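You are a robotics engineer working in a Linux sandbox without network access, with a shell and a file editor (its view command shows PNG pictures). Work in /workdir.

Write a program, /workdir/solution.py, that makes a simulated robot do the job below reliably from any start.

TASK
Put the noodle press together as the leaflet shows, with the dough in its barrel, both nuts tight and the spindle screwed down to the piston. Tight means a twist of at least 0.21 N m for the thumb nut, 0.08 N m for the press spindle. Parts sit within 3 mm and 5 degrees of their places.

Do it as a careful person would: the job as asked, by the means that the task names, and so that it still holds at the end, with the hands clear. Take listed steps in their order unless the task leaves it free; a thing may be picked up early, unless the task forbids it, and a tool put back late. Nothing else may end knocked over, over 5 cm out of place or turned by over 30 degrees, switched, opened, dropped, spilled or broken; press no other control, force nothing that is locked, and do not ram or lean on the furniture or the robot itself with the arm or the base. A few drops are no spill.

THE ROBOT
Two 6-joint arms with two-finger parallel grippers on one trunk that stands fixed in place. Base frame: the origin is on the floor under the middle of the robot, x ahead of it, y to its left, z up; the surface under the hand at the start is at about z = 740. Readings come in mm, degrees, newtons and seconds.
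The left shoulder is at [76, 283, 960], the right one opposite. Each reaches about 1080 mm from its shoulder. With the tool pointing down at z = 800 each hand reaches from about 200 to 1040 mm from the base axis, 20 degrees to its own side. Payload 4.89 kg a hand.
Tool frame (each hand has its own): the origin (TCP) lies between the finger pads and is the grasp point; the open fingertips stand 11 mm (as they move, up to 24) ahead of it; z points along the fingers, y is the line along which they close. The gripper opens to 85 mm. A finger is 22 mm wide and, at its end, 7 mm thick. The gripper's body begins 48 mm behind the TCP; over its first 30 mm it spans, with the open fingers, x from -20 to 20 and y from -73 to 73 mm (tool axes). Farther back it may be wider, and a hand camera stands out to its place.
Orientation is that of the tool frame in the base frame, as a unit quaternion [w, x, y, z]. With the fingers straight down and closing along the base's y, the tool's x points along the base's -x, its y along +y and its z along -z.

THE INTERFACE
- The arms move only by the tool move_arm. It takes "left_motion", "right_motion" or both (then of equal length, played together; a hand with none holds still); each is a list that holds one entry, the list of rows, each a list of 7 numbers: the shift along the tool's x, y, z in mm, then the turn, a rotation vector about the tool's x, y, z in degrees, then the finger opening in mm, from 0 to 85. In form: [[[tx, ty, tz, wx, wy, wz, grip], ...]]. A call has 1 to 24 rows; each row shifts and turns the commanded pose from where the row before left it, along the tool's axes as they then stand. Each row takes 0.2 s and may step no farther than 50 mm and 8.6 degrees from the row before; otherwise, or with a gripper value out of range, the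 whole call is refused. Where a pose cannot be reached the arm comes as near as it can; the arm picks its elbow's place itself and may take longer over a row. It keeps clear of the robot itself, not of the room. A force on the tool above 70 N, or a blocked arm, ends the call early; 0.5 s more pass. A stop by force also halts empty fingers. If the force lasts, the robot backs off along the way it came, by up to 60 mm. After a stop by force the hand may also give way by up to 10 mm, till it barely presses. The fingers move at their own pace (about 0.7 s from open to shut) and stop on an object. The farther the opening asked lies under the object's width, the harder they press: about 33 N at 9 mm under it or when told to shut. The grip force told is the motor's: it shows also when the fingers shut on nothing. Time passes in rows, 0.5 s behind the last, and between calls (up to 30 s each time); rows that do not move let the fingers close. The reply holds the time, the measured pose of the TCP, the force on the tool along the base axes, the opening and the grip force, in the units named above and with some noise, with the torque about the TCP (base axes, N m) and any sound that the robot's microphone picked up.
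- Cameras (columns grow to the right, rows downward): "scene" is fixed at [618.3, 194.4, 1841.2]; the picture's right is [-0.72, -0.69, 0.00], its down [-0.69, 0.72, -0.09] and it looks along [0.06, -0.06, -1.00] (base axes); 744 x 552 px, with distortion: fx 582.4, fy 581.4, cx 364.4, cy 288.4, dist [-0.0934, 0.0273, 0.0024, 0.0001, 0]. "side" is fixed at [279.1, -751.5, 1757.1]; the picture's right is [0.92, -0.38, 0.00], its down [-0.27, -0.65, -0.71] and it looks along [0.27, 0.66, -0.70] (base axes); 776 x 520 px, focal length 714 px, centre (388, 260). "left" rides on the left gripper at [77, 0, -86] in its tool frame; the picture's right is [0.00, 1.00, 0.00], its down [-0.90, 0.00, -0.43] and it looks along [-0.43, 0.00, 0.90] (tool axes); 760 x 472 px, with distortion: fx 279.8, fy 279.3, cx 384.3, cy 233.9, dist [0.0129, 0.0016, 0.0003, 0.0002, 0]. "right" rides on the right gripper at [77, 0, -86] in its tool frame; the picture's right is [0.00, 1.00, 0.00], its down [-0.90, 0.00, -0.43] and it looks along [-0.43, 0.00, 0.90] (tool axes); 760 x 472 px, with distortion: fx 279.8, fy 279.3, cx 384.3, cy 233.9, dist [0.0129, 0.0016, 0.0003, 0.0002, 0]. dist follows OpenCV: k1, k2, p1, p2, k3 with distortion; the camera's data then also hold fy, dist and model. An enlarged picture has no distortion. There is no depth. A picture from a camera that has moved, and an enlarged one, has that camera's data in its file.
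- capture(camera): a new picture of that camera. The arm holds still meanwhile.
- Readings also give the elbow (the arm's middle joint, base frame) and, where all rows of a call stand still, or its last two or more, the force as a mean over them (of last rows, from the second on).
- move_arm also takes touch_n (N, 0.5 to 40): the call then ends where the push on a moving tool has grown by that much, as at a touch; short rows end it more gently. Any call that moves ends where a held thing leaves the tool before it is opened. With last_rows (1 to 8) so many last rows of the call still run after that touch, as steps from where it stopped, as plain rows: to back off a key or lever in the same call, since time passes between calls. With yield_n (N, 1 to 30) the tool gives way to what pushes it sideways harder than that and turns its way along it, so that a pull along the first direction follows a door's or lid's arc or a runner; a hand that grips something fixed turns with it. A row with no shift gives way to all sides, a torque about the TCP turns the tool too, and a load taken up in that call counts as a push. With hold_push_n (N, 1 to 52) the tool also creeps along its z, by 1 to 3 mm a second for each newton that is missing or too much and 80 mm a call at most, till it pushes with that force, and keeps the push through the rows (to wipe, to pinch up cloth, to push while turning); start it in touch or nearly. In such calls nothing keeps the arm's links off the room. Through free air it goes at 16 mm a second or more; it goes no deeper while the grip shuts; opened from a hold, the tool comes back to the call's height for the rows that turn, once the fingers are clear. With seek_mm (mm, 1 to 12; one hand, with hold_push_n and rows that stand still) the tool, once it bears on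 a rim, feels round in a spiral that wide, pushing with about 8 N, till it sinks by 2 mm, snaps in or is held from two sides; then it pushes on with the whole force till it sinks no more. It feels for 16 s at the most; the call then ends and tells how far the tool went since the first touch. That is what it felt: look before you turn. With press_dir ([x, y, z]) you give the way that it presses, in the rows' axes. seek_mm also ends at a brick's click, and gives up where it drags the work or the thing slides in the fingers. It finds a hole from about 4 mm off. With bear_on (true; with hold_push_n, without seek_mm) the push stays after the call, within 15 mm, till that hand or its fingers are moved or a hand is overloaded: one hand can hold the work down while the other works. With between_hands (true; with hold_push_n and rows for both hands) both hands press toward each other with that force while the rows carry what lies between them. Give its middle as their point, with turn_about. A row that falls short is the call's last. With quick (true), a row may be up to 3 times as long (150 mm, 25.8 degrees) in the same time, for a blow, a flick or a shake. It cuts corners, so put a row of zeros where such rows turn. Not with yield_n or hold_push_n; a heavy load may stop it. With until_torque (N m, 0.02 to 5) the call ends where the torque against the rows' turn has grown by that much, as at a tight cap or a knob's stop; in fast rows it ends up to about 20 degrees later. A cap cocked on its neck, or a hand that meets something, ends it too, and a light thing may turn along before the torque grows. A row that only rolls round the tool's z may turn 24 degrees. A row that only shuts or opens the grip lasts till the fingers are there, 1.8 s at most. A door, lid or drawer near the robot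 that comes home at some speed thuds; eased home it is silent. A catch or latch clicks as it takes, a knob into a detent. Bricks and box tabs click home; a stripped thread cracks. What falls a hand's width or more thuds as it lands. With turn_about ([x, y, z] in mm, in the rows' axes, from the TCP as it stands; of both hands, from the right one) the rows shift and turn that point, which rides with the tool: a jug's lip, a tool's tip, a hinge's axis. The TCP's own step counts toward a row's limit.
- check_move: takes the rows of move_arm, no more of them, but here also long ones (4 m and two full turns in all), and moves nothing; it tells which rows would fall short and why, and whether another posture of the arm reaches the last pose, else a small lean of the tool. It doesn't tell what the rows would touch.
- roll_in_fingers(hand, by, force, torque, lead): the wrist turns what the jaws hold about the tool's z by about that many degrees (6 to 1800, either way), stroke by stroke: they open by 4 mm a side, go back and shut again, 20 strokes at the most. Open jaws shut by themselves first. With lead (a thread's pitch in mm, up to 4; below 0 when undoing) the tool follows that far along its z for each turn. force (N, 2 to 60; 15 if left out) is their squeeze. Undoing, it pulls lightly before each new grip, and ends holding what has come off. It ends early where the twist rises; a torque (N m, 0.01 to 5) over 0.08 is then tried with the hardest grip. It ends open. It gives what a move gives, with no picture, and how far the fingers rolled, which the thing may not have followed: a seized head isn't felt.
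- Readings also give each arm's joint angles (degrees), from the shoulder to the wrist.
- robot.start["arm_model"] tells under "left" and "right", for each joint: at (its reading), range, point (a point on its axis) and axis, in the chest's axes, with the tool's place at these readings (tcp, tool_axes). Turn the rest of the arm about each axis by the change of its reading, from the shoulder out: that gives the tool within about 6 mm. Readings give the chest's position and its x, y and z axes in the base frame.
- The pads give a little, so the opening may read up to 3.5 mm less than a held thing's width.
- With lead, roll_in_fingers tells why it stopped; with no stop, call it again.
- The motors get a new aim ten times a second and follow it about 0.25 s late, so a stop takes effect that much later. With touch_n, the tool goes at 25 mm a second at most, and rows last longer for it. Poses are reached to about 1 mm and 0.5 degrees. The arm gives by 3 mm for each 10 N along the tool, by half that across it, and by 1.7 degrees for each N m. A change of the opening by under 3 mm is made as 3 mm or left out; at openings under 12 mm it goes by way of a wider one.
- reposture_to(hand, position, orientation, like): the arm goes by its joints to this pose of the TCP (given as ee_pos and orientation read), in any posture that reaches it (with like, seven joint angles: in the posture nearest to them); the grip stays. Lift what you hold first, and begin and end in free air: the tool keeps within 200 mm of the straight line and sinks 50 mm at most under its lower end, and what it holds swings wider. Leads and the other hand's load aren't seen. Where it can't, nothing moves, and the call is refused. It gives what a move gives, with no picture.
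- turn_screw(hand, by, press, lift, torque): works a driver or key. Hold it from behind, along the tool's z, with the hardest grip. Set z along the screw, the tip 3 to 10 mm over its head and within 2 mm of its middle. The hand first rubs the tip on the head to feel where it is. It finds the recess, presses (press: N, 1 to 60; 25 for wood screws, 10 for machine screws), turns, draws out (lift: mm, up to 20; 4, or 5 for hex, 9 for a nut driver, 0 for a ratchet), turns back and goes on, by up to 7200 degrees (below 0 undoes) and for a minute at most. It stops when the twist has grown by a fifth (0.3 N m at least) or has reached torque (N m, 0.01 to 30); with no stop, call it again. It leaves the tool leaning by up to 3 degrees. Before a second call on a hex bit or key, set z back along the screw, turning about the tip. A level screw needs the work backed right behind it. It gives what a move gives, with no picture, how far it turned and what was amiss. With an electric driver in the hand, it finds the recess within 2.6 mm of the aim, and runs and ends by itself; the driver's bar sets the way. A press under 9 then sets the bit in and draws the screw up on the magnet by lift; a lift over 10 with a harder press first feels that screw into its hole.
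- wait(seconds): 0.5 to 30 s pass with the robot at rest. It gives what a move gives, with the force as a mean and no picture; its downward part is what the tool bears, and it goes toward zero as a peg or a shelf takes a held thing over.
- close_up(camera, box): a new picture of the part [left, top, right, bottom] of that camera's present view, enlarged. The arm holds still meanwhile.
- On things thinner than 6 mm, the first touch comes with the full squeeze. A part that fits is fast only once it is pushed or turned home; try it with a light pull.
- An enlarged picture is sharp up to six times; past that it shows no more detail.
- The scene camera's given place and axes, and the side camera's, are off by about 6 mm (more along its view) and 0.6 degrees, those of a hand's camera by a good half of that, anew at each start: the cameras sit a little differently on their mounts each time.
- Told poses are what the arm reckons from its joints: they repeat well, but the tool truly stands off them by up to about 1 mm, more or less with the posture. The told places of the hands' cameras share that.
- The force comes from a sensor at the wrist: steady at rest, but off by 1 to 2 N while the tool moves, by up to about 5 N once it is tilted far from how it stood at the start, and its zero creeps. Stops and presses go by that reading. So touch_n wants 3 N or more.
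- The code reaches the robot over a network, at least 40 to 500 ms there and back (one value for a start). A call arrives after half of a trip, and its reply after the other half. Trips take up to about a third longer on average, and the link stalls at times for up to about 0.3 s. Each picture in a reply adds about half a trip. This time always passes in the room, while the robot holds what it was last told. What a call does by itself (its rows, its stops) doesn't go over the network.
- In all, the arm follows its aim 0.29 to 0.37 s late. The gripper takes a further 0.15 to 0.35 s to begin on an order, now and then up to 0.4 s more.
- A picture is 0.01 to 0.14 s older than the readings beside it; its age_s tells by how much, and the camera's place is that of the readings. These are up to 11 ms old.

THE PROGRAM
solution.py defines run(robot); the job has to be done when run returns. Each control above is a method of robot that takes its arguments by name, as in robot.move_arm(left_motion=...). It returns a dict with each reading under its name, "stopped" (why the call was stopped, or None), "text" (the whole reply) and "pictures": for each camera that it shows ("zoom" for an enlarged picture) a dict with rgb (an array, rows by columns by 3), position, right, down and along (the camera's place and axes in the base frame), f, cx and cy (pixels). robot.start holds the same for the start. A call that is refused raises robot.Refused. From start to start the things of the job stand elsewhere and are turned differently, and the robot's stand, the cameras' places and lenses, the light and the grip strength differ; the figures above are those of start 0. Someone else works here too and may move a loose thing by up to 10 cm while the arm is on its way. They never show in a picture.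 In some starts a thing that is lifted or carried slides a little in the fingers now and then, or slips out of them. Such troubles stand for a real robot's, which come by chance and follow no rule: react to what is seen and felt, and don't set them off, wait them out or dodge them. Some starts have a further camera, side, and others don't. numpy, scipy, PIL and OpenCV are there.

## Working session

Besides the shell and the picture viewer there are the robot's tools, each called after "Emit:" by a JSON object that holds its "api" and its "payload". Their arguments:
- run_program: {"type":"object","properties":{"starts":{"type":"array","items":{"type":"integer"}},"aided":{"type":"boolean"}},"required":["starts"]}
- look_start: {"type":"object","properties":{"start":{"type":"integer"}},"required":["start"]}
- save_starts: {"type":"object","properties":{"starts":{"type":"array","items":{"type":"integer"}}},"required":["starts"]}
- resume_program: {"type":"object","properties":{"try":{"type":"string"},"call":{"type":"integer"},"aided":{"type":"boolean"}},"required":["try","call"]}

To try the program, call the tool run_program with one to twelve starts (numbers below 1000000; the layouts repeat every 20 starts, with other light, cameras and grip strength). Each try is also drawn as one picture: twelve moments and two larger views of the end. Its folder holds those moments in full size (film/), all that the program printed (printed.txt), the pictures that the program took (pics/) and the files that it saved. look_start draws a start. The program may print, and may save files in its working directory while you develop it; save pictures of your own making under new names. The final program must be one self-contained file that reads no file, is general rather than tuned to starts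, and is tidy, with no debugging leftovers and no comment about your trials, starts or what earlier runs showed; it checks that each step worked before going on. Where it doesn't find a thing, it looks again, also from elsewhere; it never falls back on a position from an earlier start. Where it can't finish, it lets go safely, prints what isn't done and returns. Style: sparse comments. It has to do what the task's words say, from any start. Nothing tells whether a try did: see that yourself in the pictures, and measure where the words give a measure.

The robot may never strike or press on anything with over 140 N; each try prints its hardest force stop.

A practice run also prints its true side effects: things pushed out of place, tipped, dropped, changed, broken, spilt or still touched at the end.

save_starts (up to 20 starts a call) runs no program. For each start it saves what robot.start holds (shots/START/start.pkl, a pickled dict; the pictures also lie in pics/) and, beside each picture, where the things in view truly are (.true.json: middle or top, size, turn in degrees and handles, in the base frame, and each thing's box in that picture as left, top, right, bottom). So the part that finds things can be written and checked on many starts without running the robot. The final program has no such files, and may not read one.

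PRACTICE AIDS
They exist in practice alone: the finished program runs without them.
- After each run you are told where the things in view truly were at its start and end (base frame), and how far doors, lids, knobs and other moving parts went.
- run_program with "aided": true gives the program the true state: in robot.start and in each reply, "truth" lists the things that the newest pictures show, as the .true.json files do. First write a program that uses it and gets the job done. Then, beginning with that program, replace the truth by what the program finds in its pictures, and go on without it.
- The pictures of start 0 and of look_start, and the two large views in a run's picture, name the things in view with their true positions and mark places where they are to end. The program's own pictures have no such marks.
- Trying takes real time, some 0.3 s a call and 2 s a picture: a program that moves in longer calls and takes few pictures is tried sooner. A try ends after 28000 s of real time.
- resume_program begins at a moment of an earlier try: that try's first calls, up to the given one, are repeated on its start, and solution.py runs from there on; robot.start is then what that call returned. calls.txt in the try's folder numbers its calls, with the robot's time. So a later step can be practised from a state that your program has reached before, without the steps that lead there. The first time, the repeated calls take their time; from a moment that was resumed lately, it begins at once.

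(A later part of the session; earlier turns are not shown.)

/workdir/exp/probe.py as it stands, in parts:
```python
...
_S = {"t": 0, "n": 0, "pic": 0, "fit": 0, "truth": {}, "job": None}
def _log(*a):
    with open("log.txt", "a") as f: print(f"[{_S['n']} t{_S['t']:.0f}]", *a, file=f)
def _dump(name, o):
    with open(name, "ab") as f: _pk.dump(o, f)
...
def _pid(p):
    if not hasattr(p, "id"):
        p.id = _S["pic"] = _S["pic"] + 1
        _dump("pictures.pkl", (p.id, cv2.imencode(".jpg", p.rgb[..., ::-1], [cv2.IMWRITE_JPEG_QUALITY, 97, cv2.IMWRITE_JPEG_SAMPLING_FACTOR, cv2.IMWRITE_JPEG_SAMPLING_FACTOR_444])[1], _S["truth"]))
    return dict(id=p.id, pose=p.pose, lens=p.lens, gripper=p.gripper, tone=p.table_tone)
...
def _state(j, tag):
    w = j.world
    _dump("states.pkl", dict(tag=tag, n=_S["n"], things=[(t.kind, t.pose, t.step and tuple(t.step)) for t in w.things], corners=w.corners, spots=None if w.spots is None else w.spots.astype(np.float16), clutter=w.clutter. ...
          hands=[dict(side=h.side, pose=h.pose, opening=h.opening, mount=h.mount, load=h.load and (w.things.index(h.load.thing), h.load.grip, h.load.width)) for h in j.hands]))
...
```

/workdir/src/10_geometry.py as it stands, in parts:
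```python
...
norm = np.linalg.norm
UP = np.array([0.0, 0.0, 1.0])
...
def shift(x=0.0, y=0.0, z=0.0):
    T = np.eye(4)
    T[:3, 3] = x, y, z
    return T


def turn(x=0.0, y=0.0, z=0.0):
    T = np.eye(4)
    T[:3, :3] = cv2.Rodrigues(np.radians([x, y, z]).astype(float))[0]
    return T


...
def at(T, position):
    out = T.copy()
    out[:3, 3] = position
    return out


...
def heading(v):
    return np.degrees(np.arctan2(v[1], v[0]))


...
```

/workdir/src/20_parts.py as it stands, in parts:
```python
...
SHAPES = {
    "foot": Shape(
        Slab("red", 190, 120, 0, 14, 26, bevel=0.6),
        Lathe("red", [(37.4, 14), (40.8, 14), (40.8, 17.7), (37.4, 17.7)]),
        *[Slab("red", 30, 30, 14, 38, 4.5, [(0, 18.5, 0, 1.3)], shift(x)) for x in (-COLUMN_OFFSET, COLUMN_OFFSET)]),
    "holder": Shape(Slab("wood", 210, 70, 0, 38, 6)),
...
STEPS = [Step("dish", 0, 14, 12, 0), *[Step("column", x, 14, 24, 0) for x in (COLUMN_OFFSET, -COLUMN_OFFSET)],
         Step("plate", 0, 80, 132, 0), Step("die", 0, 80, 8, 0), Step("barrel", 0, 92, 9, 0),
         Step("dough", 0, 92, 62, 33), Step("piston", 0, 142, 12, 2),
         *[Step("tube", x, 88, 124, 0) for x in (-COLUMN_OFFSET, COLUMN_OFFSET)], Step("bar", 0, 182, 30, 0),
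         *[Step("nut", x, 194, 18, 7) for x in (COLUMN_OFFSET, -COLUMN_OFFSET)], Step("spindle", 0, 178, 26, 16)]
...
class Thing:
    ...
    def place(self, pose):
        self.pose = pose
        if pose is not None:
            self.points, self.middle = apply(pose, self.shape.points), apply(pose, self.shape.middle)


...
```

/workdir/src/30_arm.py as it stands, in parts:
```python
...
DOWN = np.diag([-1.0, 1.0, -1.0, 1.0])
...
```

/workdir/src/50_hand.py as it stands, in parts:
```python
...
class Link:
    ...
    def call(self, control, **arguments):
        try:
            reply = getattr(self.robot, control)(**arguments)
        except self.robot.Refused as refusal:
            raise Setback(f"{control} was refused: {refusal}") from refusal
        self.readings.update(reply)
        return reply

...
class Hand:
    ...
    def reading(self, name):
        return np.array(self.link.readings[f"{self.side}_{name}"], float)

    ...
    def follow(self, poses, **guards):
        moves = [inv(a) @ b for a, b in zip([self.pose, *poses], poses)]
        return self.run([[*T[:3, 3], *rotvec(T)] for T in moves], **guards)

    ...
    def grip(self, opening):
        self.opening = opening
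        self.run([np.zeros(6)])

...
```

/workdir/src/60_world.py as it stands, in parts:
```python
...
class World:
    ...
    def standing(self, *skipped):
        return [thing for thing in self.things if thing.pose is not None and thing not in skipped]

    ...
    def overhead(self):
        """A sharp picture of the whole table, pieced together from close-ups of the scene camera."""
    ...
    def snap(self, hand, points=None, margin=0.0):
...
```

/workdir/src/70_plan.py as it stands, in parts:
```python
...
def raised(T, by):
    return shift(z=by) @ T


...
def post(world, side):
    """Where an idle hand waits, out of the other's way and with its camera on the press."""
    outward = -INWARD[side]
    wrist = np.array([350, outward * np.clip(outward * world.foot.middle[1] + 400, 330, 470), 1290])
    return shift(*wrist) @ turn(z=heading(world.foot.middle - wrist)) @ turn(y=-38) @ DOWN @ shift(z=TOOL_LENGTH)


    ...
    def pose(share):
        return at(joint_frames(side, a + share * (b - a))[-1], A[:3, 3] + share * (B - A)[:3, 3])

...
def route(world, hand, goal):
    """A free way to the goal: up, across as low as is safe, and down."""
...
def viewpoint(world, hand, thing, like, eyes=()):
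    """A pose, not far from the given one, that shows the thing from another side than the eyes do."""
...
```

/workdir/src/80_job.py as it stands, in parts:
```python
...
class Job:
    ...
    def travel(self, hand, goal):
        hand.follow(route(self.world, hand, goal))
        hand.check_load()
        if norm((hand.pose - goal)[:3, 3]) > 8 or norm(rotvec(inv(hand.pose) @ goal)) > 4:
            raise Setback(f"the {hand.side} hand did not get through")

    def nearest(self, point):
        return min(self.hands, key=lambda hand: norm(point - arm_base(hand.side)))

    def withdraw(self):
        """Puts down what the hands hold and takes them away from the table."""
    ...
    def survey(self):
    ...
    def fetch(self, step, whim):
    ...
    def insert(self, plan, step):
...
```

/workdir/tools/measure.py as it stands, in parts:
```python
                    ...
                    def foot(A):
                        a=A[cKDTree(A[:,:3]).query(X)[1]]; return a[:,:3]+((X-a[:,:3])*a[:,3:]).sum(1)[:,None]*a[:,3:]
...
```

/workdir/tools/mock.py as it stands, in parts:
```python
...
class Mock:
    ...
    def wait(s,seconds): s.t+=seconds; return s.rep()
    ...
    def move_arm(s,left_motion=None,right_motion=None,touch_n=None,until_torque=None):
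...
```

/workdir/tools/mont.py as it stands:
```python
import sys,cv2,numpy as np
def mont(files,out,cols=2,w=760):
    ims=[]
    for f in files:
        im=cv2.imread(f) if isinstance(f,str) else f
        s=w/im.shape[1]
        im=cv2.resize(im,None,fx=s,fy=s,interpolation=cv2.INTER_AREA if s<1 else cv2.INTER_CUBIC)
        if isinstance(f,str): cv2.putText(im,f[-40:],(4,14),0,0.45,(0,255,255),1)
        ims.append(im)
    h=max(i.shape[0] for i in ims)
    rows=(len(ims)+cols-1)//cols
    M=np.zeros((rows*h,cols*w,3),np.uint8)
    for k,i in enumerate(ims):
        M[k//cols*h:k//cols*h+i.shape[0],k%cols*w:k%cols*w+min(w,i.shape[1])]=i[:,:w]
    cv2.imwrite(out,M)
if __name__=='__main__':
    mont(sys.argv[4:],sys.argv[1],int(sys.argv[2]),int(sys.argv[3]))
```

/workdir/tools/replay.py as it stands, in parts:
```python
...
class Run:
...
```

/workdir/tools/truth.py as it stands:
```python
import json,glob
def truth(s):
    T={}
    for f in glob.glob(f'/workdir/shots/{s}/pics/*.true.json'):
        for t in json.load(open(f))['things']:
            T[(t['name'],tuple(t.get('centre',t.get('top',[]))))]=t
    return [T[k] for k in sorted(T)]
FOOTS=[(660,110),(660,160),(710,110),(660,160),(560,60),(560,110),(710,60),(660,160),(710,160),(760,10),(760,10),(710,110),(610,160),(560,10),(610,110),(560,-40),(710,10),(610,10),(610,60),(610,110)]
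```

```bash
cd /workdir
python3 - <<'EOF'
import pickle
f=open('/workdir/runs/016_start24/pictures.pkl','rb')
last=None
try:
    while True:
        i,j,t=pickle.load(f)
        if any('nut' in x['name'] for x in t): last=t
except EOFError: pass
for x in last:
    if 'nut' in x['name'] or 'spindle' in x['name']: print(x)
EOF
cat tools/dev.py tools/replay.py tools/mock.py tools/build.sh | cut -c1-220
```

```text
{'name': 'thumb nut', 'centre': [469.0, -74.0, 749.0], 'size': [30.0, 30.0, 17.0], 'yaw': -127.0, 'tilt': 180, 'foot_top_z': [740.0, 757.0]}
{'name': 'thumb nut', 'centre': [436.0, -242.0, 748.0], 'size': [30.0, 30.0, 17.0], 'yaw': 103.0, 'tilt': 0, 'foot_top_z': [740.0, 757.0]}
{'name': 'press spindle', 'centre': [699.0, 179.0, 754.0], 'size': [28.0, 115.0, 92.0], 'yaw': 89.0, 'tilt': 90, 'foot_top_z': [740.0, 768.0]}
import sys,glob,pickle,numpy as np,cv2,types
sys.path.insert(0,'/workdir/tools')
np.set_printoptions(precision=2,suppress=True,linewidth=170)
from mont import mont
from scipy.spatial import cKDTree
from truth import truth,FOOTS
for _f in sorted(glob.glob('/workdir/src/*.py')):
    exec(compile(open(_f).read(),_f,'exec'))
def load_survey(s):
    D=pickle.load(open(sorted(glob.glob(f'/workdir/runs/*_start{s}/survey.pkl'))[-1],'rb'))
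    for q in D['pics']+list(D['start']['pictures'].values()): q['rgb']=cv2.imdecode(q['rgb'],1)
    return D
def bgr(a,g=1.0): return np.ascontiguousarray(np.clip(np.asarray(a)*g,0,255).astype(np.uint8)[...,::-1])
NAMES={'bridge bar':'bar','dough roll':'dough','plate rest':'rest','press foot':'foot','barrel':'barrel','press spindle':'spindle','piston':'piston','steel dish':'dish','thumb nut':'nut','saucer':'saucer','spacer tube':'
def true_things(rows,s=None):
    out={}
    for t in rows:
        if t['name'] not in NAMES: continue
        k=NAMES[t['name']]; R=turn(z=t['yaw'])
        if k=='spindle' and t['tilt']>5: R=R@turn(y=-t['tilt'])
        out[k,tuple(t['centre'])]=types.SimpleNamespace(kind=k,shape=SHAPES[k],pose=shift(*t['centre'])@R@shift(*-SHAPES[k].middle),tilt=t['tilt'])
    out=list(out.values())
    if s is not None and not any(t.kind=='foot' for t in out): out.append(types.SimpleNamespace(kind='foot',shape=SHAPES['foot'],pose=shift(*FOOTS[s%20],740)@turn(z=-90),tilt=0))
    return out
def overlay(p,things,k=2,g=1.3,crop=None,others=()):
    im=cv2.resize(bgr(p.rgb,g),None,fx=k,fy=k,interpolation=cv2.INTER_CUBIC)
    for sh,T in things:
        E=p.template([types.SimpleNamespace(shape=sh,pose=T)],2,others)[0]
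        for u in p.project(E[:,:3]): cv2.circle(im,tuple(np.round((u+.5)*k-.5).astype(int)),1,(0,255,0),-1)
    if crop:
        sh,T=things[0]; uv=(p.project(apply(T,sh.points))+.5)*k; c=(uv.min(0)+uv.max(0))/2; h=int(np.ptp(uv,axis=0).max()*crop)
        im=cv2.getRectSubPix(im,(min(h,1500),min(h,1500)),tuple(map(float,np.round(np.clip(c,0,np.array(im.shape[1::-1])-1)))))
    return im
# python3 tools/replay.py RUN [cols w] FIT... -> overlays of logged fits (green result, magenta start) in view/a.png
import sys; sys.path.insert(0,'/workdir/tools')
from dev import *
def loadall(f):
    out=[]
    with open(f,'rb') as h:
        try:
            while 1: out.append(pickle.load(h))
        except (EOFError,pickle.UnpicklingError): return out
class Run:
    def __init__(s,name):
        s.dir=sorted(glob.glob(f'/workdir/runs/*_start{name}'))[-1] if str(name).isdigit() else '/workdir/runs/'+name
        P=loadall(s.dir+'/pictures.pkl'); s.jpg={p[0]:p[1] for p in P}; s.truth={p[0]:p[2] for p in P}; s.fits={f['n']:f for f in loadall(s.dir+'/fits.pkl')}
    def picture(s,d):
        p=Picture(np.ascontiguousarray(cv2.imdecode(s.jpg[d['id']],1)[...,::-1]),d['pose'],d['lens'],d['gripper']); p.table_tone=d['tone']; return p
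    def args(s,n):
        f=s.fits[n]; return [Thing(*t) for t in f['things']],[s.picture(d) for d in f['pictures']],f['leeway'],[Thing(*t) for t in f['others']],f['axes'],f['finest']
    def state(s,k):
        d=loadall(s.dir+'/states.pkl')[k]; hands=[]
        w=World(None,hands)
        for t,(kind,pose,step) in zip(w.things,d['things']): t.place(pose); t.step=step and Step(*step)
        w.corners,w.spots,w.clutter,w.walls=d['corners'],d['spots'].astype(float),d['clutter'].astype(float),d['walls']
        for h in d['hands']:
            o=types.SimpleNamespace(**h); o.load=h['load'] and Load(w.things[h['load'][0]],*h['load'][1:]); o.span=o.load.width if o.load else o.opening
            o.view=lambda tool,o=o: View(tool@o.mount,np.array([[280,0,380],[0,280,236],[0,0,1.]]),(760,472),(tool,o.span)); hands.append(o)
        return w,d['tag']
def draw(p,things,others,pose,g=1.25,start=True):
    im=cv2.resize(bgr(p.rgb,g),None,fx=2,fy=2,interpolation=cv2.INTER_CUBIC); M=pose@inv(things[0].pose)
    for T,c in [(np.eye(4),(255,0,255))]*start+[(M,(0,255,0))]:
        E=p.template([Thing(t.kind,T@t.pose) for t in things],2,others)[0]
        for u in p.project(E[:,:3]): cv2.circle(im,tuple(np.round(u*2+.5).astype(int)),1 if p.scale(things[0].middle)<2.5 else 2,c,-1)
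    if p.scale(things[0].middle)*things[0].shape.radius*5<p.size[1]:
        c=p.project(apply(M,things[0].middle))*2; h=int(p.scale(things[0].middle)*(things[0].shape.radius*2+60)*2)
        im=cv2.getRectSubPix(im,(int(h*1.61),h),tuple(map(float,np.clip(c,0,p.size*2-1))))
    return im
if __name__=='__main__':
    R=Run(sys.argv[1]); ims=[]
    for n in sys.argv[4:]:
        n,*k=map(int,n.split('.')); th,ps,_,ot,_,_=R.args(n)
        for p in [ps[i] for i in k] or ps:
            im=draw(p,th,ot,R.fits[n]['result'][1]); im=cv2.resize(im,(1000,1000*im.shape[0]//im.shape[1]),interpolation=cv2.INTER_AREA); cv2.putText(im,f"{n} {th[0].kind} {R.fits[n]['result'][0]:.2f}",(5,28),0,1,(0,255,
    mont(ims,'/workdir/view/a.png',int(sys.argv[2]),int(sys.argv[3]))
# kinematic dry run of the job: real survey, no hand pictures
import sys,time,os; sys.path.insert(0,'/workdir/tools')
import dev
from dev import *
from survey_test import FakeLink
class Refused(Exception): pass
class Mock:
    Refused=Refused
    def __init__(s,D):
        s.D=D; st=D['start']; s.T={}; s.w={}; s.f={}; s.t=0; s.calls=0; s.pics=0; s.k=0; s.turned=0; s.job=None
        for a in INWARD:
            s.T[a]=shift(*st[a+'_ee_pos']); s.T[a][:3,:3]=Rotation.from_quat(np.roll(st[a+'_orientation'],-1)).as_matrix(); s.w[a]=85; s.f[a]=0
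    def rep(s,stopped=None):
        r={'stopped':stopped,'t':s.t,'text':''}
        for a in INWARD:
            r.update({a+'_ee_pos':s.T[a][:3,3].copy(),a+'_orientation':np.roll(Rotation.from_matrix(s.T[a][:3,:3]).as_quat(),1),a+'_grip_width':s.w[a],a+'_gripper_force':s.f[a],a+'_wrist_force':[0,0,0],a+'_moment':[0,0,.
        return r
    def wait(s,seconds): s.t+=seconds; return s.rep()
    def capture(s,camera):
        s.pics+=1
        if camera=='scene': return {'pictures':{'a':[p for p in s.D['pics'] if p['tag']=='scene'][0]}}
        p=dict(s.D['start']['pictures'][camera]); C=s.T[camera]@MOUNT
        p.update(position=C[:3,3],right=C[:3,0],down=C[:3,1],along=C[:3,2]); return {'pictures':{'a':p}}
    def close_up(s,camera,box):
        if camera!='scene':
            h,w=s.D['start']['pictures'][camera]['rgb'].shape[:2]
            assert 0<=box[0]<box[2]<=w and 0<=box[1]<box[3]<=h,box
            return s.capture(camera)
        s.k+=1; return {'pictures':{'a':[p for p in s.D['pics'] if p['tag']=='tile'][s.k%9]}}
    def move_arm(s,left_motion=None,right_motion=None,touch_n=None,until_torque=None):
        a='left' if left_motion else 'right'; rows=(left_motion or right_motion)[0]; assert 1<=len(rows)<=24; s.calls+=1; s.t+=.9
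        for r in rows:
            assert norm(r[:3])<=50 and (norm(r[3:6])<=8.6 or (r[3]==r[4]==0 and abs(r[5])<=24)) and 0<=r[6]<=85,r
            s.T[a]=s.T[a]@shift(*r[:3])@turn(*r[3:6]); s.t+=max(.2,norm(r[:3])/25 if touch_n else 0)
            assert posture(a,s.T[a],slack=8) is not None,(a,s.T[a])
        s.w[a]=max(r[6],s.want); s.f[a]=30*(r[6]<s.want)
        if until_torque:
            s.turned+=1
            if s.turned%8==0: return s.rep('torque')
        return s.rep()
    want=0
real_fit=dev.fit
def fake_fit(things,pictures,*a,**k):
    if pictures[0].gripper is None: return real_fit(things,pictures,*a,**k)
    return Fit(.8,things[0].pose,.8)
dev.fit=fake_fit
def wrapm(cls,name,before):
    f=getattr(cls,name)
    def g(*a,**k): before(*a,**k); return f(*a,**k)
    setattr(cls,name,g)
def onpick(j,plan,thing):
    R.want=plan.width
    out.append(f'{thing.kind}:{plan.hand.side[0]}{plan.cost:.0f}'+(f' t{180-lean(plan.tool):.0f}/{180-lean(plan.goal@plan.grip):.0f}' if min(lean(plan.tool),lean(plan.goal@plan.grip))<175 else '')+('' if plan.final else 
wrapm(Job,'pick',onpick); wrapm(Job,'tighten',lambda j,t:setattr(R,'want',HOLDS[t.kind][-1].width))
real_refresh=World.refresh
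def cached_refresh(w,picture,things,leeway):
    f=f'/tmp/world{S}.pkl'
    if not os.path.exists(f):
        real_refresh(w,picture,things,leeway); pickle.dump([t.pose for t in w.things],open(f,'wb'))
    for t,p in zip(w.things,pickle.load(open(f,'rb'))):
        if t in things and t.pose is None: t.place(p)
World.refresh=cached_refresh
if __name__=='__main__':
  for S in map(int,sys.argv[1:]):
    R=Mock(load_survey(S)); out=[]; t0=time.time(); run(R)
    print(S,f'cpu {time.time()-t0:.0f} sim {R.t:.0f} calls {R.calls} pics {R.pics}',', '.join(out),flush=True)
#!/bin/bash
# tools/build.sh [final | extra files...]
cd /workdir
if [ "$1" = final ]; then cat src/*.py > solution.py; else cat src/*.py exp/probe.py "$@" > solution.py; fi
python3 -c "import solution" && rm -rf __pycache__ && wc -l solution.py
```

```bash
cd /workdir; grep NAMES= tools/dev.py; cat > exp/drops.py <<'EOF'


# ---- experiment: dough grip, and parts let fall on the way
_KINDS={'bridge bar':'bar','dough roll':'dough','barrel':'barrel','press spindle':'spindle','piston':'piston','steel dish':'dish','thumb nut':'nut','spacer tube':'tube','column':'column','cradle plate':'plate','brass die':'die'}
def _true_pose(t):
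    k=_KINDS[t['name']]
    return shift(*t['centre'])@turn(z=t['yaw'])@turn(y=t['tilt'])@shift(*-SHAPES[k].middle)
_grip=Hand.grip
def _g(hand,opening):
    if opening==28 and not _S.get('dough') and hand.pose[2,3]<815 and hand.opening>45 and _S.get('kind')=='dough':
        _S['dough']=1
        for seq in ([38,35,32,29,26],[38,34,31,28,25],[38,30,27],[38,27],[45,26]):
            for o in seq:
                _grip(hand,o); out=[(hand.width,float(hand.reading('gripper_force')))]
                for _ in range(3 if o<33 else 0):
                    hand.link.call('wait',seconds=.5); out.append((hand.width,float(hand.reading('gripper_force'))))
                _log('DOUGH',o,out)
        _grip(hand,40)
    _grip(hand,opening)
    if _S.get('kind')=='dough': hand.link.call('wait',seconds=2)
Hand.grip=_g
def run(robot):
    job=Job(robot); w=job.world; job.survey(); rng=np.random.default_rng(int(w.foot.pose[0,3]*1000)); gone=[]
    for step in STEPS:
        _S['kind']=step.kind
        _log('STEP',step.kind,0,0)
        try:
            plan=job.fetch(step,0); hand=plan.hand; thing=hand.load.thing
            way=route(w,hand,raised(plan.goal,step.slide-step.short+25)@plan.grip)
            hand.follow(way[:int(rng.uniform(0,.75)*len(way))])
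            here=hand.pose[:3,3]; hand.load=None; hand.grip(min(85,plan.width+25)); hand.link.call('wait',seconds=2)
            job.travel(hand,post(w,hand.side)); thing.step=step; gone.append(thing)
            w.link.call('capture',camera='scene')
            rows=[t for t in _S['truth'] if _KINDS.get(t['name'])==thing.kind and all(norm(o.middle-t['centre'])>12 for o in w.standing() if o.kind==thing.kind)]
            if rows: thing.place(_true_pose(rows[0]))
            _log('DROP',thing.kind,'from',here,'to',[(t['centre'],t['tilt']) for t in rows])
        except Setback:
            for hand in job.hands:
                try:
                    if hand.load: hand.load=None; hand.grip(70)
                    job.travel(hand,post(w,hand.side))
                except Setback: pass
    job.withdraw(); p=w.overhead(); _state(job,'end'); w.link.call('capture',camera='scene'); rows=list(_S['truth'])
    _dump('drops.pkl',dict(overhead=_pid(p),truth=rows))
    for t in rows:
        if t['name'] not in _KINDS: continue
        try:
            thing=min((o for o in w.standing() if o.kind==_KINDS[t['name']]),key=lambda o:norm(o.middle-t['centre']),default=None)
            if not thing: continue
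            thing.place(_true_pose(t)); hand=job.nearest(thing.middle); hand.grip(85)
            like=at(DOWN,thing.middle+100*UP); pics=[]; wides=[]
            for _ in range(2):
                like=viewpoint(w,hand,thing,like,[q.pose[:3,3] for q in pics]); job.travel(hand,like)
                if not pics: wides.append(w.snap(hand))
                pics.append(w.snap(hand,thing.middle[None],thing.shape.radius+15))
            _dump('drops.pkl',dict(row=t,pictures=[_pid(q) for q in pics],wide=_pid(wides[0])))
            job.travel(hand,post(w,hand.side))
        except Setback: pass
EOF
tools/build.sh exp/drops.py
```

```text
NAMES={'bridge bar':'bar','dough roll':'dough','plate rest':'rest','press foot':'foot','barrel':'barrel','press spindle':'spindle','piston':'piston','steel dish':'dish','thumb nut':'nut','saucer':'saucer','spacer tube':'tube','column holder':'holder','column':'column','brass die':'die','cradle plate':'plate'}
1740 solution.py
```

Emit:
{"api": "run_program", "payload": {"starts": [46,48,50,53], "aided": true}}

```text
start 46: the program ran to its end; ended at 867 s after 430 calls; force stops 0; side effects: none; picture: runs/017_start46/film.png
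truly, at the start (base frame, mm): steel dish middle [572.0, -72.0, 755.0], turned 62.0 degrees; column middle [828.0, 412.0, 847.0], turned -89.0 degrees; spacer tube middle [801.0, -165.0, 787.0], turned -123.0 degrees; column middle [829.0, 357.0, 847.0], turned -89.0 degrees; spacer tube middle [878.0, -316.0, 787.0], turned -69.0 degrees; cradle plate middle [567.0, 307.0, 760.0], turned -63.0 degrees; bridge bar middle [630.0, 400.0, 766.0], turned 93.0 degrees; brass die middle [831.0, 50.0, 750.0], turned 18.0 degrees; barrel middle [726.0, -89.0, 771.0], turned -4.0 degrees; dough roll middle [696.0, -210.0, 769.0], turned -106.0 degrees; piston middle [580.0, 161.0, 758.0], turned -142.0 degrees; thumb nut middle [525.0, -228.0, 748.0], turned -22.0 degrees; thumb nut middle [789.0, -245.0, 748.0], turned 117.0 degrees; press spindle middle [913.0, 379.0, 754.0], turned 104.0 degrees; saucer middle [696.0, -210.0, 746.0], turned -106.0 degrees; plate rest middle [605.0, 327.0, 748.0], turned -63.0 degrees
truly, at the end (base frame, mm):

start 48: the program ran to its end; ended at 883 s after 457 calls; force stops 0; side effects: np bridge was dropped, not set down; np column0 was dropped, not set down; np dough was dropped, not set down; np screw was dropped, not set down; picture: runs/017_start48/film.png
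truly, at the start (base frame, mm): steel dish middle [549.0, 181.0, 755.0], turned 65.0 degrees; column middle [753.0, 494.0, 847.0], turned -87.0 degrees; spacer tube middle [901.0, -121.0, 787.0], turned -113.0 degrees; column middle [756.0, 439.0, 847.0], turned -87.0 degrees; spacer tube middle [863.0, -168.0, 787.0], turned -99.0 degrees; cradle plate middle [566.0, 439.0, 760.0], turned -81.0 degrees; bridge bar middle [815.0, 594.0, 751.0], turned 13.0 degrees; brass die middle [717.0, -79.0, 750.0], turned 32.0 degrees; barrel middle [835.0, 52.0, 771.0], turned -39.0 degrees; dough roll middle [704.0, -186.0, 769.0], turned -68.0 degrees; piston middle [575.0, 61.0, 758.0], turned -51.0 degrees; thumb nut middle [534.0, -207.0, 748.0], turned -103.0 degrees; thumb nut middle [680.0, 3.0, 748.0], turned 85.0 degrees; press spindle middle [877.0, 305.0, 754.0], turned -22.0 degrees; plate rest middle [609.0, 445.0, 748.0], turned -81.0 degrees; column holder middle [756.0, 424.0, 759.0], turned -87.0 degrees
truly, at the end (base frame, mm): steel dish middle [545.0, 198.0, 755.0], turned 68.0 degrees; column middle [648.0, 232.0, 760.0], turned -81.0 degrees; spacer tube middle [884.0, -190.0, 750.0], turned 10.0 degrees; column middle [754.0, 439.0, 847.0], turned -87.0 degrees; spacer tube middle [804.0, -78.0, 750.0], turned -147.0 degrees; cradle plate middle [474.0, 453.0, 744.0], turned -95.0 degrees; bridge bar middle [809.0, 600.0, 751.0], turned 17.0 degrees; brass die middle [717.0, -74.0, 751.0], turned 33.0 degrees; barrel middle [816.0, 36.0, 763.0], turned -27.0 degrees; dough roll middle [773.0, -5.0, 756.0], turned -118.0 degrees; piston middle [585.0, 67.0, 758.0], turned -58.0 degrees; thumb nut middle [579.0, -56.0, 749.0], turned -138.0 degrees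; thumb nut middle [680.0, 4.0, 748.0], turned 79.0 degrees; press spindle middle [931.0, 266.0, 769.0], turned 174.0 degrees; plate rest middle [609.0, 445.0, 748.0], turned -81.0 degrees; saucer middle [704.0, -186.0, 746.0], turned -68.0 degrees

start 50: the program ran to its end; ended at 876 s after 442 calls; force stops 0; side effects: np dough broken; np column0 was dropped, not set down; np bridge was dropped, not set down; np cradle was dropped, not set down; picture: runs/017_start50/film.png
truly, at the start (base frame, mm): steel dish middle [610.0, -376.0, 755.0], turned -111.0 degrees; column middle [830.0, 386.0, 847.0], turned -91.0 degrees; spacer tube middle [803.0, -252.0, 787.0], turned -72.0 degrees; column middle [830.0, 331.0, 847.0], turned -91.0 degrees; spacer tube middle [855.0, -316.0, 787.0], turned -58.0 degrees; cradle plate middle [579.0, 238.0, 760.0], turned -116.0 degrees; bridge bar middle [704.0, 243.0, 765.0], turned 76.0 degrees; brass die middle [588.0, -193.0, 750.0], turned 80.0 degrees; barrel middle [807.0, -190.0, 771.0], turned -156.0 degrees; dough roll middle [737.0, -335.0, 769.0], turned -80.0 degrees; piston middle [610.0, -15.0, 758.0], turned 36.0 degrees; thumb nut middle [661.0, -104.0, 748.0], turned -168.0 degrees; thumb nut middle [868.0, -374.0, 748.0], turned -20.0 degrees; press spindle middle [890.0, 241.0, 754.0], turned 100.0 degrees; saucer middle [737.0, -335.0, 746.0], turned -80.0 degrees; plate rest middle [618.0, 219.0, 748.0], turned -116.0 degrees
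truly, at the end (base frame, mm): steel dish middle [624.0, -258.0, 755.0], turned -102.0 degrees; column middle [817.0, 351.0, 877.0], turned -89.0 degrees; spacer tube middle [801.0, -242.0, 787.0], turned -92.0 degrees; column middle [830.0, 331.0, 847.0], turned -90.0 degrees; spacer tube middle [828.0, -336.0, 750.0], turned 146.0 degrees; cradle plate middle [667.0, 104.0, 744.0], turned -138.0 degrees; bridge bar middle [748.0, 192.0, 756.0], turned 100.0 degrees; brass die middle [583.0, -198.0, 751.0], turned 83.0 degrees; barrel middle [807.0, -190.0, 771.0], turned -157.0 degrees; dough roll middle [737.0, -335.0, 769.0], turned -80.0 degrees; piston middle [614.0, -9.0, 758.0], turned 42.0 degrees; thumb nut middle [582.0, -151.0, 755.0], turned -37.0 degrees; thumb nut middle [860.0, -373.0, 755.0], turned 5.0 degrees; press spindle middle [890.0, 241.0, 754.0], turned 100.0 degrees; plate rest middle [618.0, 219.0, 748.0], turned -116.0 degrees

start 53: the program ran to its end; ended at 791 s after 451 calls; force stops 0; side effects: none; picture: runs/017_start53/film.png
truly, at the start (base frame, mm): steel dish middle [407.0, -456.0, 755.0], turned -149.0 degrees; column middle [624.0, 386.0, 847.0], turned -90.0 degrees; spacer tube middle [565.0, -226.0, 787.0], turned -117.0 degrees; column middle [624.0, 331.0, 847.0], turned -90.0 degrees; spacer tube middle [766.0, -225.0, 787.0], turned -109.0 degrees; cradle plate middle [432.0, 282.0, 760.0], turned -61.0 degrees; bridge bar middle [446.0, 95.0, 751.0], turned -88.0 degrees; brass die middle [350.0, -13.0, 750.0], turned -144.0 degrees; barrel middle [606.0, -150.0, 771.0], turned -152.0 degrees; dough roll middle [561.0, -359.0, 769.0], turned -81.0 degrees; piston middle [510.0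, -223.0, 758.0], turned 115.0 degrees; thumb nut middle [430.0, -192.0, 748.0], turned -51.0 degrees; thumb nut middle [431.0, -320.0, 748.0], turned 123.0 degrees; press spindle middle [680.0, 390.0, 754.0], turned -106.0 degrees; leaflet middle [799.0, 23.0, 873.0], turned -86.0 degrees; press foot middle [560.0, 10.0, 759.0], turned -90.0 degrees
truly, at the end (base frame, mm):
```

```bash
cd /workdir; for s in 46 48 50 53; do echo == $s $(grep -m1 "pick>.*grip.*w [0-9]\.[0-9] " runs/017_start$s/log.txt | sed 's/.* w /full /'); grep DOUGH runs/017_start$s/log.txt | sed 's/.*DOUGH//; s/[][(),]//g' | awk '{printf "%s:", $1; for(i=2;i<NF;i+=2) printf " %s/%s",$i,$(i+1); printf ($1<28?"\n":" | ")}'; done
```

```text
== 46
38: 37.9/0.1 | 35: 34.8/0.0 | 32: 31.9/0.3 31.9/0.0 31.9/0.2 31.9/0.1 | 29: 29.5/2.0 29.5/1.8 29.5/2.0 29.5/1.9 | 26: 27.6/5.2 27.6/4.8 27.6/4.7 27.6/4.8
38: 38.4/0.1 | 34: 34.4/0.0 | 31: 31.6/0.7 31.6/0.7 31.6/1.2 31.6/1.8 | 28: 28.8/3.6 28.8/2.9 28.8/3.3 28.8/3.3 | 25: 27.1/7.2 27.1/6.6 27.1/7.0 27.1/6.9
38: 37.6/0.1 | 30: 30.4/1.6 30.4/1.0 30.4/1.0 30.4/1.9 | 27: 28.3/3.8 28.3/3.3 28.3/3.0 28.3/3.4
38: 38.4/0.0 | 27: 28.3/3.4 28.3/3.5 28.3/4.2 28.3/3.7
45: 45.1/0.1 | 26: 28.1/4.6 28.1/4.5 28.1/4.4 28.1/4.6
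== 48 full 3.8 25.9
38: 38.5/0.0 | 35: 35.3/0.1 | 32: 32.5/0.2 32.5/1.3 32.5/0.2 32.5/0.8 | 29: 29.7/2.4 30.1/3.5 30.1/3.4 30.1/2.7 | 26: 28.0/5.6 28.0/5.8 28.0/5.5 28.0/5.9
38: 38.5/0.0 | 34: 34.3/0.1 | 31: 30.4/1.4 30.4/2.2 30.4/2.5 30.4/1.7 | 28: 29.0/4.0 29.0/4.6 29.0/4.2 29.0/3.9 | 25: 27.6/6.1 27.6/6.7 27.6/7.3 27.6/6.8
38: 38.1/0.1 | 30: 30.8/1.3 30.8/1.5 30.8/1.0 30.8/1.7 | 27: 28.7/3.9 28.7/4.3 28.7/4.6 28.7/4.1
38: 38.5/0.0 | 27: 29.0/3.9 29.0/3.6 29.0/4.0 29.0/3.8
45: 44.8/0.0 | 26: 28.0/4.9 28.0/4.9 28.0/5.5 28.0/5.9
== 50 full 4.5 37.7
38: 38.4/0.1 | 35: 35.2/0.1 | 32: 32.3/1.2 32.3/0.5 32.3/0.8 32.3/0.7 | 29: 29.1/0.3 29.1/0.6 29.1/0.7 29.1/0.6 | 26: 26.4/0.8 26.4/1.0 26.4/1.0 26.4/0.7
38: 38.4/0.1 | 34: 34.4/0.0 | 31: 31.7/0.0 31.7/0.1 31.7/0.1 31.7/0.1 | 28: 28.5/0.1 28.5/0.0 28.5/0.0 28.5/0.0 | 25: 24.8/2.9 24.8/3.0 24.8/3.2 24.8/2.6
38: 37.6/0.0 | 30: 29.6/0.0 29.6/0.1 29.6/0.1 29.6/0.0 | 27: 26.9/0.8 26.9/0.5 26.9/0.9 26.9/0.6
38: 38.1/0.0 | 27: 27.2/0.6 27.2/0.2 27.2/0.7 27.2/0.9
45: 45.1/0.1 | 26: 26.4/0.3 26.4/0.6 26.4/0.9 26.4/0.7
== 53 full 5.2 30.0
38: 38.4/0.0 | 35: 35.3/0.0 | 32: 32.3/0.7 32.3/0.6 32.3/0.5 32.3/0.5 | 29: 29.6/3.1 30.0/2.8 30.0/3.0 29.6/3.0 | 26: 27.9/6.4 27.9/6.7 27.9/6.8 27.9/6.1
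38: 38.4/0.0 | 34: 34.4/0.0 | 31: 30.9/0.0 30.9/0.5 30.9/0.9 30.9/0.5 | 28: 28.8/2.4 29.2/2.7 29.2/2.3 29.2/2.3 | 25: 27.3/5.8 27.3/6.5 27.3/5.8 27.3/5.7
38: 37.6/0.0 | 30: 30.0/0.4 30.0/0.6 30.0/1.1 30.0/1.4 | 27: 28.3/3.5 28.3/3.1 28.3/3.8 28.3/4.0
38: 38.0/0.1 | 27: 28.3/3.4 28.3/3.5 28.3/3.6 28.3/3.2
45: 45.1/0.0 | 26: 27.9/4.1 27.9/4.1 27.9/3.9 27.9/4.7
```

```bash
cd /workdir; for s in 46 48 50 53; do echo == $s; grep -E "DROP|SETBACK" runs/017_start$s/log.txt | sed -E 's/^\[([0-9]+) t[0-9]+\] /\1 /; s/DROP //; s/\.[0-9 ]//g; s/[][(),]//g; s/ +/ /g' | tr '\n' ';' | cut -c1-1500; echo; done
```

```text
== 46
41 SETBACK the dish is not where it seemed to be;61 column from 744 191 1029 to 828 99 749 90;78 column from 827 412 966 to 828 412 847 0;96 plate from 546 296 870 to 538 268 757 9;114 die from 794 45 831 to 791 44 753 9;133 barrel from 719 -29 878 to 686 -96 763 87;203 dough from 701 -109 935 to 857 -120 756 90;221 piston from 644 111 931 to 532 112 758 0;241 tube from 795 -157 952 to 795 -158 787 0;259 tube from 872 -310 946 to 877 -316 787 0;277 bar from 621 403 823 to 622 406 764 10;296 nut from 755 -90 932 to 830 14 753 159;299 SETBACK the dish is not where it was;318 spindle from 913 377 815 to 913 379 754 90;

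== 48
53 dish from 537 226 830 to 545 198 755 0;72 column from 755 439 1030 to 754 439 847 0;90 column from 714 129 1147 to 648 232 760 96;111 plate from 545436880. to 474 453 744 0;129 die from 716 -79 826 to 717 -73 751 0;147 barrel from 827 59 917 to 814 35 763 87;218 dough from 705 -15 943 to 773 -5 756 90;236 piston from 582 65 903 to 585 67 758 0;255 tube from 898 -122 909 to 884 -190 750 90;273 tube from 835 -134 933 to 804 -78 750 90;291 bar from 811 583 1001 to 809 600 751 0;308 nut from 679 2 811 to 680 4 748 0;326 nut from 604 -85 930 to 579 -56 749 180;345 spindle from 868 304 889 to 931 266 769 111;

== 50
53 dish from 620 -260 890 to 624 -258 755 0;71 column from 829 330 997 to 830 331 847 0;89 column from 819 349 1149 to 817 351 877 0;107 plate from 678 88 959 to 667 104 744 0;124 die from 588 -192 814 to 583 -198 751 0;142 barrel from 806 -190 917 to 807 -190 771 0;210 SETBACK the fingers missed it;230 piston from 619 -14 836 to 614 -9 758 0;249 tube from 801 -241 951 to 801 -242 787 0;267 tube from 847 -280 955 to 828 -336 750 90;285 bar from 713 210 909 to 748 192 756 90;304 nut from 694 -37 928 to 582 -151 755 90;322 nut from 856 -341 892 to 860 -373 755 90;329 SETBACK no grip on it is free;

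== 53
53 dish from 395 -410 854 to 396 -399 755 0;72 column from 569 111 1029 to 619 101 749 90;90 column from 564 -19 1029 to 503 84 763 94;108 plate from 460 173 924 to 468 173 756 10;126 die from 349 -13 814 to 356 12 751 0;144 barrel from 606 -150 917 to 614 -160 771 0;214 dough from 560 -359 912 to 559 -359 769 0;235 piston from 533 -123 927 to 527 -148 758 0;256 tube from 565 -225 944 to 565 -225 787 0;274 tube from 765 -225 909 to 765 -225 787 0;295 bar from 485 39 874 to 454 72 751 0;313 nut from 508 -30 954 to 455 -32 749 180;331 nut from 509 -161 954 to 511 -198 749 180;338 SETBACK no grip on it is free;
```

```bash
cd /workdir
for d in runs/01[456]_*; do echo $d $(grep -m1 "pick>grip.*w [0-9]\.[0-9] " $d/log.txt | sed 's/.* w /full /') $(awk '/PICK dough/{f=1} /STEP piston/{f=0} f&&/mv /' $d/log.txt | sed -E 's/.* w ([0-9.]+) ([0-9.]+) *(STOP)?.*/\1\/\2\3/' | awk -F/ '$1<40' | head -8); done; for s in 50 53; do n=$(grep -m1 DOUGH runs/017_start$s/log.txt | sed -E 's/\[([0-9]+).*/\1/'); echo == $s; sed -n "$((n)),$((n+32))p" runs/017_start$s/calls.txt | grep -v wait | cut -c1-110 | head -12; done; grep -c "held thing" runs/017*/log.txt; grep -E "held thing|txt" runs/017_start50/log.txt | cut -c1-120 | head -20
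```

```text
runs/014_start24
runs/014_start25
runs/014_start31
runs/014_start38
runs/015_start24
runs/015_start25
runs/016_start24 full 4.8 23.9 29.2/3.3 29.2/2.5 29.2/3.2 29.2/2.7 29.2/3.0 29.2/2.2 29.2/3.0 29.2/2.5
runs/016_start25 full 5.2 30.2 28.8/3.5 28.8/3.5 28.8/3.7 28.8/4.3 28.8/4.3 28.8/3.4 28.8/3.1 28.8/3.9
runs/016_start31 full 4.8 30.3 29.7/3.3 29.7/3.6 29.7/3.4 29.7/2.7 29.7/3.5 29.7/3.5 29.7/3.2
runs/016_start38 full 5.3 22.6 31.6/0.0 25.2/16.6 29.1/3.7STOP 28.8/1.4 30.8/0.9STOP 28.8/2.1 28.8/1.7 28.8/1.2
== 50
158 337.1 s move_arm
159 338.8 s move_arm
160 340.6 s move_arm
164 346.5 s move_arm
168 352.6 s move_arm
172 358.0 s move_arm
173 359.6 s move_arm
174 361.3 s move_arm
178 366.9 s move_arm
182 372.6 s move_arm
186 378.0 s move_arm
187 379.4 s move_arm
== 53
158 299.4 s move_arm
159 301.1 s move_arm
160 302.7 s move_arm
164 307.7 s move_arm
168 312.6 s move_arm
172 317.5 s move_arm
173 318.9 s move_arm
174 320.8 s move_arm
178 325.5 s move_arm
182 330.3 s move_arm
186 335.2 s move_arm
187 336.4 s move_arm
runs/017_start46/log.txt:1
runs/017_start48/log.txt:0
runs/017_start50/log.txt:3
runs/017_start53/log.txt:1
[50 t106]    txt heard: thud
[86 t183]    txt heard: thud
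[104 t222]    txt heard: thud
[139 t299]    txt heard: thud
[164 t346]    mv r pick>_g>grip 1  [735.0, -334.7, 801.4] F [-0.1, 0.7, 0.3] Mz 0.02 w 29.1 0.3 STOP stopped in row 1 (r
[168 t353]    mv r pick>_g>grip 1  [735.4, -334.8, 800.9] F [0.3, 0.7, 0.5] Mz 0.01 w 26.4 0.8 STOP stopped in row 1 (ri
[201 t400]    mv r pick>_g>grip 1  [735.6, -334.8, 800.6] F [0.9, 0.4, -0.6] Mz 0.03 w 26.4 0.3 STOP stopped in row 1 (r
[246 t490]    txt heard: thud
[264 t527]    txt heard: thud
[282 t565]    txt heard: thud
[301 t603]    txt heard: thud
[319 t641]    txt heard: thud
```

```bash
cd /workdir; grep "held thing" runs/017_start46/log.txt | cut -c1-140; cat > /tmp/a.py <<'EOF'
import sys; sys.path.insert(0,'/workdir/tools')
from replay import *
for r in ['016_start24','016_start25','016_start31','016_start38','017_start46','017_start48','017_start50','017_start53']:
    R=Run(r)
    for f in R.fits.values():
        if f['who'].endswith('pick') and f['things'][0][0]=='dough':
            p=f['pictures'][0]; t=[x for x in R.truth[p['id']] if 'dough' in x['name']][0]
            y=heading(p['gripper'][0][:3,1]); print(r,t['size'],t['yaw'],round(y),'rel',round(y-t['yaw'])%180, (f['result'][1][:3,3]-t['centre'])[:2]@p['gripper'][0][:2,:2])
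EOF
OMP_NUM_THREADS=1 python3 /tmp/a.py
```

```text
[255 t514]    mv r _run_module_as_main>_run_code><module> 8  [872.3, -310.9, 946.5] F [0.1, -0.9, 0.6] Mz -0.01 w 0.0 22.7 STOP stopped in r
016_start24 [33.0, 33.0, 50.0] -94.0 103 rel 17 [0.92 0.24]
016_start25 [33.0, 33.0, 50.0] -94.0 74 rel 168 [0.33 0.98]
016_start31 [33.0, 33.0, 50.0] -72.0 75 rel 147 [1.33 1.31]
016_start38 [33.0, 33.0, 50.0] -97.0 105 rel 22 [0.6  0.97]
016_start38 [33.0, 33.0, 50.0] -97.0 103 rel 20 [0.54 0.75]
016_start38 [33.0, 33.0, 50.0] -95.0 103 rel 18 [0.78 1.1 ]
017_start46 [33.0, 33.0, 50.0] -106.0 89 rel 15 [ 0.06 -0.63]
017_start48 [33.0, 33.0, 50.0] -68.0 106 rel 174 [-0.01 -0.14]
017_start50 [33.0, 33.0, 50.0] -80.0 92 rel 172 [1.36 0.67]
017_start53 [33.0, 33.0, 50.0] -81.0 104 rel 5 [ 0.22 -0.3 ]
```

```bash
cd /workdir; cat > exp/dough0.py <<'EOF'
def go(robot, rows):
    r = robot.move_arm(right_motion=[rows]); out = [r] + [robot.wait(seconds=.5) for _ in range(3)]
    print([x[6] for x in rows][-3:], " ".join(f"{x['t']:.1f}:{x['right_grip_width']}/{x['right_gripper_force']}" for x in out), bool(r["stopped"]))
def still(*o): return [[0,0,0,0,0,0,x] for x in o]
EOF
cat exp/dough0.py > solution.py; cat >> solution.py <<'EOF'
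def run(robot):
    go(robot, still(42))
    go(robot, [[0,0,8,0,0,0,42]]*2)
    go(robot, still(30))
    go(robot, still(42))
    go(robot, still(29))
    go(robot, still(42))
    go(robot, [[0,0,-8,0,0,0,42]]*2)
    go(robot, still(31))
    go(robot, still(42))
    go(robot, still(30))
    go(robot, still(42))
    go(robot, [[0,0,0.1,0,0,0,29]])
EOF
```

```text
(no output)
```

Emit:
{"api": "resume_program", "payload": {"try": "017_start50", "call": 159}}

```text
start 50: the program ran to its end; ended at 405 s after 48 calls; force stops 0; side effects: np dough is still touched; picture: runs/018_start50/film.png
truly, at the start (base frame, mm): steel dish middle [610.0, -376.0, 755.0], turned -111.0 degrees; column middle [830.0, 386.0, 847.0], turned -91.0 degrees; spacer tube middle [803.0, -252.0, 787.0], turned -72.0 degrees; column middle [830.0, 331.0, 847.0], turned -91.0 degrees; spacer tube middle [855.0, -316.0, 787.0], turned -58.0 degrees; cradle plate middle [579.0, 238.0, 760.0], turned -116.0 degrees; bridge bar middle [704.0, 243.0, 765.0], turned 76.0 degrees; brass die middle [588.0, -193.0, 750.0], turned 80.0 degrees; barrel middle [807.0, -190.0, 771.0], turned -156.0 degrees; dough roll middle [737.0, -335.0, 769.0], turned -80.0 degrees; piston middle [610.0, -15.0, 758.0], turned 36.0 degrees; thumb nut middle [661.0, -104.0, 748.0], turned -168.0 degrees; thumb nut middle [868.0, -374.0, 748.0], turned -20.0 degrees; press spindle middle [890.0, 241.0, 754.0], turned 100.0 degrees; saucer middle [737.0, -335.0, 746.0], turned -80.0 degrees; plate rest middle [618.0, 219.0, 748.0], turned -116.0 degrees
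truly, at the end (base frame, mm): steel dish middle [624.0, -258.0, 755.0], turned -102.0 degrees; column middle [817.0, 351.0, 877.0], turned -89.0 degrees; spacer tube middle [803.0, -252.0, 787.0], turned -72.0 degrees; column middle [830.0, 331.0, 847.0], turned -91.0 degrees; spacer tube middle [855.0, -316.0, 787.0], turned -58.0 degrees; cradle plate middle [667.0, 104.0, 744.0], turned -138.0 degrees; bridge bar middle [705.0, 243.0, 765.0], turned 72.0 degrees; brass die middle [583.0, -198.0, 751.0], turned 83.0 degrees; barrel middle [807.0, -190.0, 771.0], turned -157.0 degrees; dough roll middle [737.0, -335.0, 769.0], turned -80.0 degrees; piston middle [610.0, -15.0, 758.0], turned 36.0 degrees; thumb nut middle [661.0, -104.0, 748.0], turned -168.0 degrees; thumb nut middle [868.0, -374.0, 748.0], turned -20.0 degrees; press spindle middle [890.0, 241.0, 754.0], turned 100.0 degrees; saucer middle [737.0, -335.0, 746.0], turned -80.0 degrees; press foot middle [760.0, 10.0, 759.0], turned -90.0 degrees
[42] 340.1:42.4/0.1 341.5:42.4/0.0 342.8:42.4/0.1 344.1:42.4/0.1 False
[42, 42] 345.4:42.4/0.0 346.7:42.4/0.0 348.1:42.4/0.0 349.4:42.4/0.0 False
[30] 351.5:30.4/0.0 352.8:30.7/0.3 354.1:30.7/0.3 355.4:30.7/0.1 True
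[42] 357.0:41.6/0.1 358.3:41.6/0.1 359.6:41.6/0.0 360.9:41.6/0.0 False
[29] 362.4:29.1/0.9 363.7:29.1/1.4 365.0:29.1/1.2 366.3:29.1/0.6 False
[42] 367.9:41.9/0.0 369.2:41.9/0.2 370.5:41.9/0.2 371.8:41.9/0.1 False
[42, 42] 373.2:41.9/0.1 374.5:41.9/0.0 375.8:41.9/0.1 377.1:41.9/0.0 False
[31] 378.6:30.7/0.1 379.9:30.7/0.0 381.2:30.7/0.0 382.5:30.7/0.1 False
[42] 384.1:41.9/0.0 385.4:41.9/0.0 386.7:41.9/0.0 388.0:41.9/0.0 False
[30] 389.5:30.1/0.3 390.8:30.1/0.4 392.1:30.1/0.1 393.4:30.1/0.0 False
[42] 395.0:41.9/0.1 396.3:41.9/0.0 397.6:41.9/0.0 398.9:41.9/0.0 False
[29] 400.6:28.0/2.4 401.9:28.0/2.0 403.2:28.0/2.1 404.6:28.0/3.3 False
```

```bash
cd /workdir; cat exp/dough0.py > solution.py; cat >> solution.py <<'EOF'
def run(robot):
    go(robot, still(42))
    go(robot, still(31))
    go(robot, [[0,0,-10,0,0,0,31]]*3)
    go(robot, [[0,0,-40,0,0,0,31],[0,0,-40,0,0,0,31],[0,0,40,0,0,0,31],[0,0,40,0,0,0,31]])
    go(robot, [[0,0,10,0,0,0,31]]*3)
    go(robot, still(42))
    go(robot, still(28))
    go(robot, [[0,0,-10,0,0,0,28]]*3)
    go(robot, [[0,0,-40,0,0,0,28],[0,0,-40,0,0,0,28],[0,0,40,0,0,0,28],[0,0,40,0,0,0,28]])
EOF
```

```text
(no output)
```

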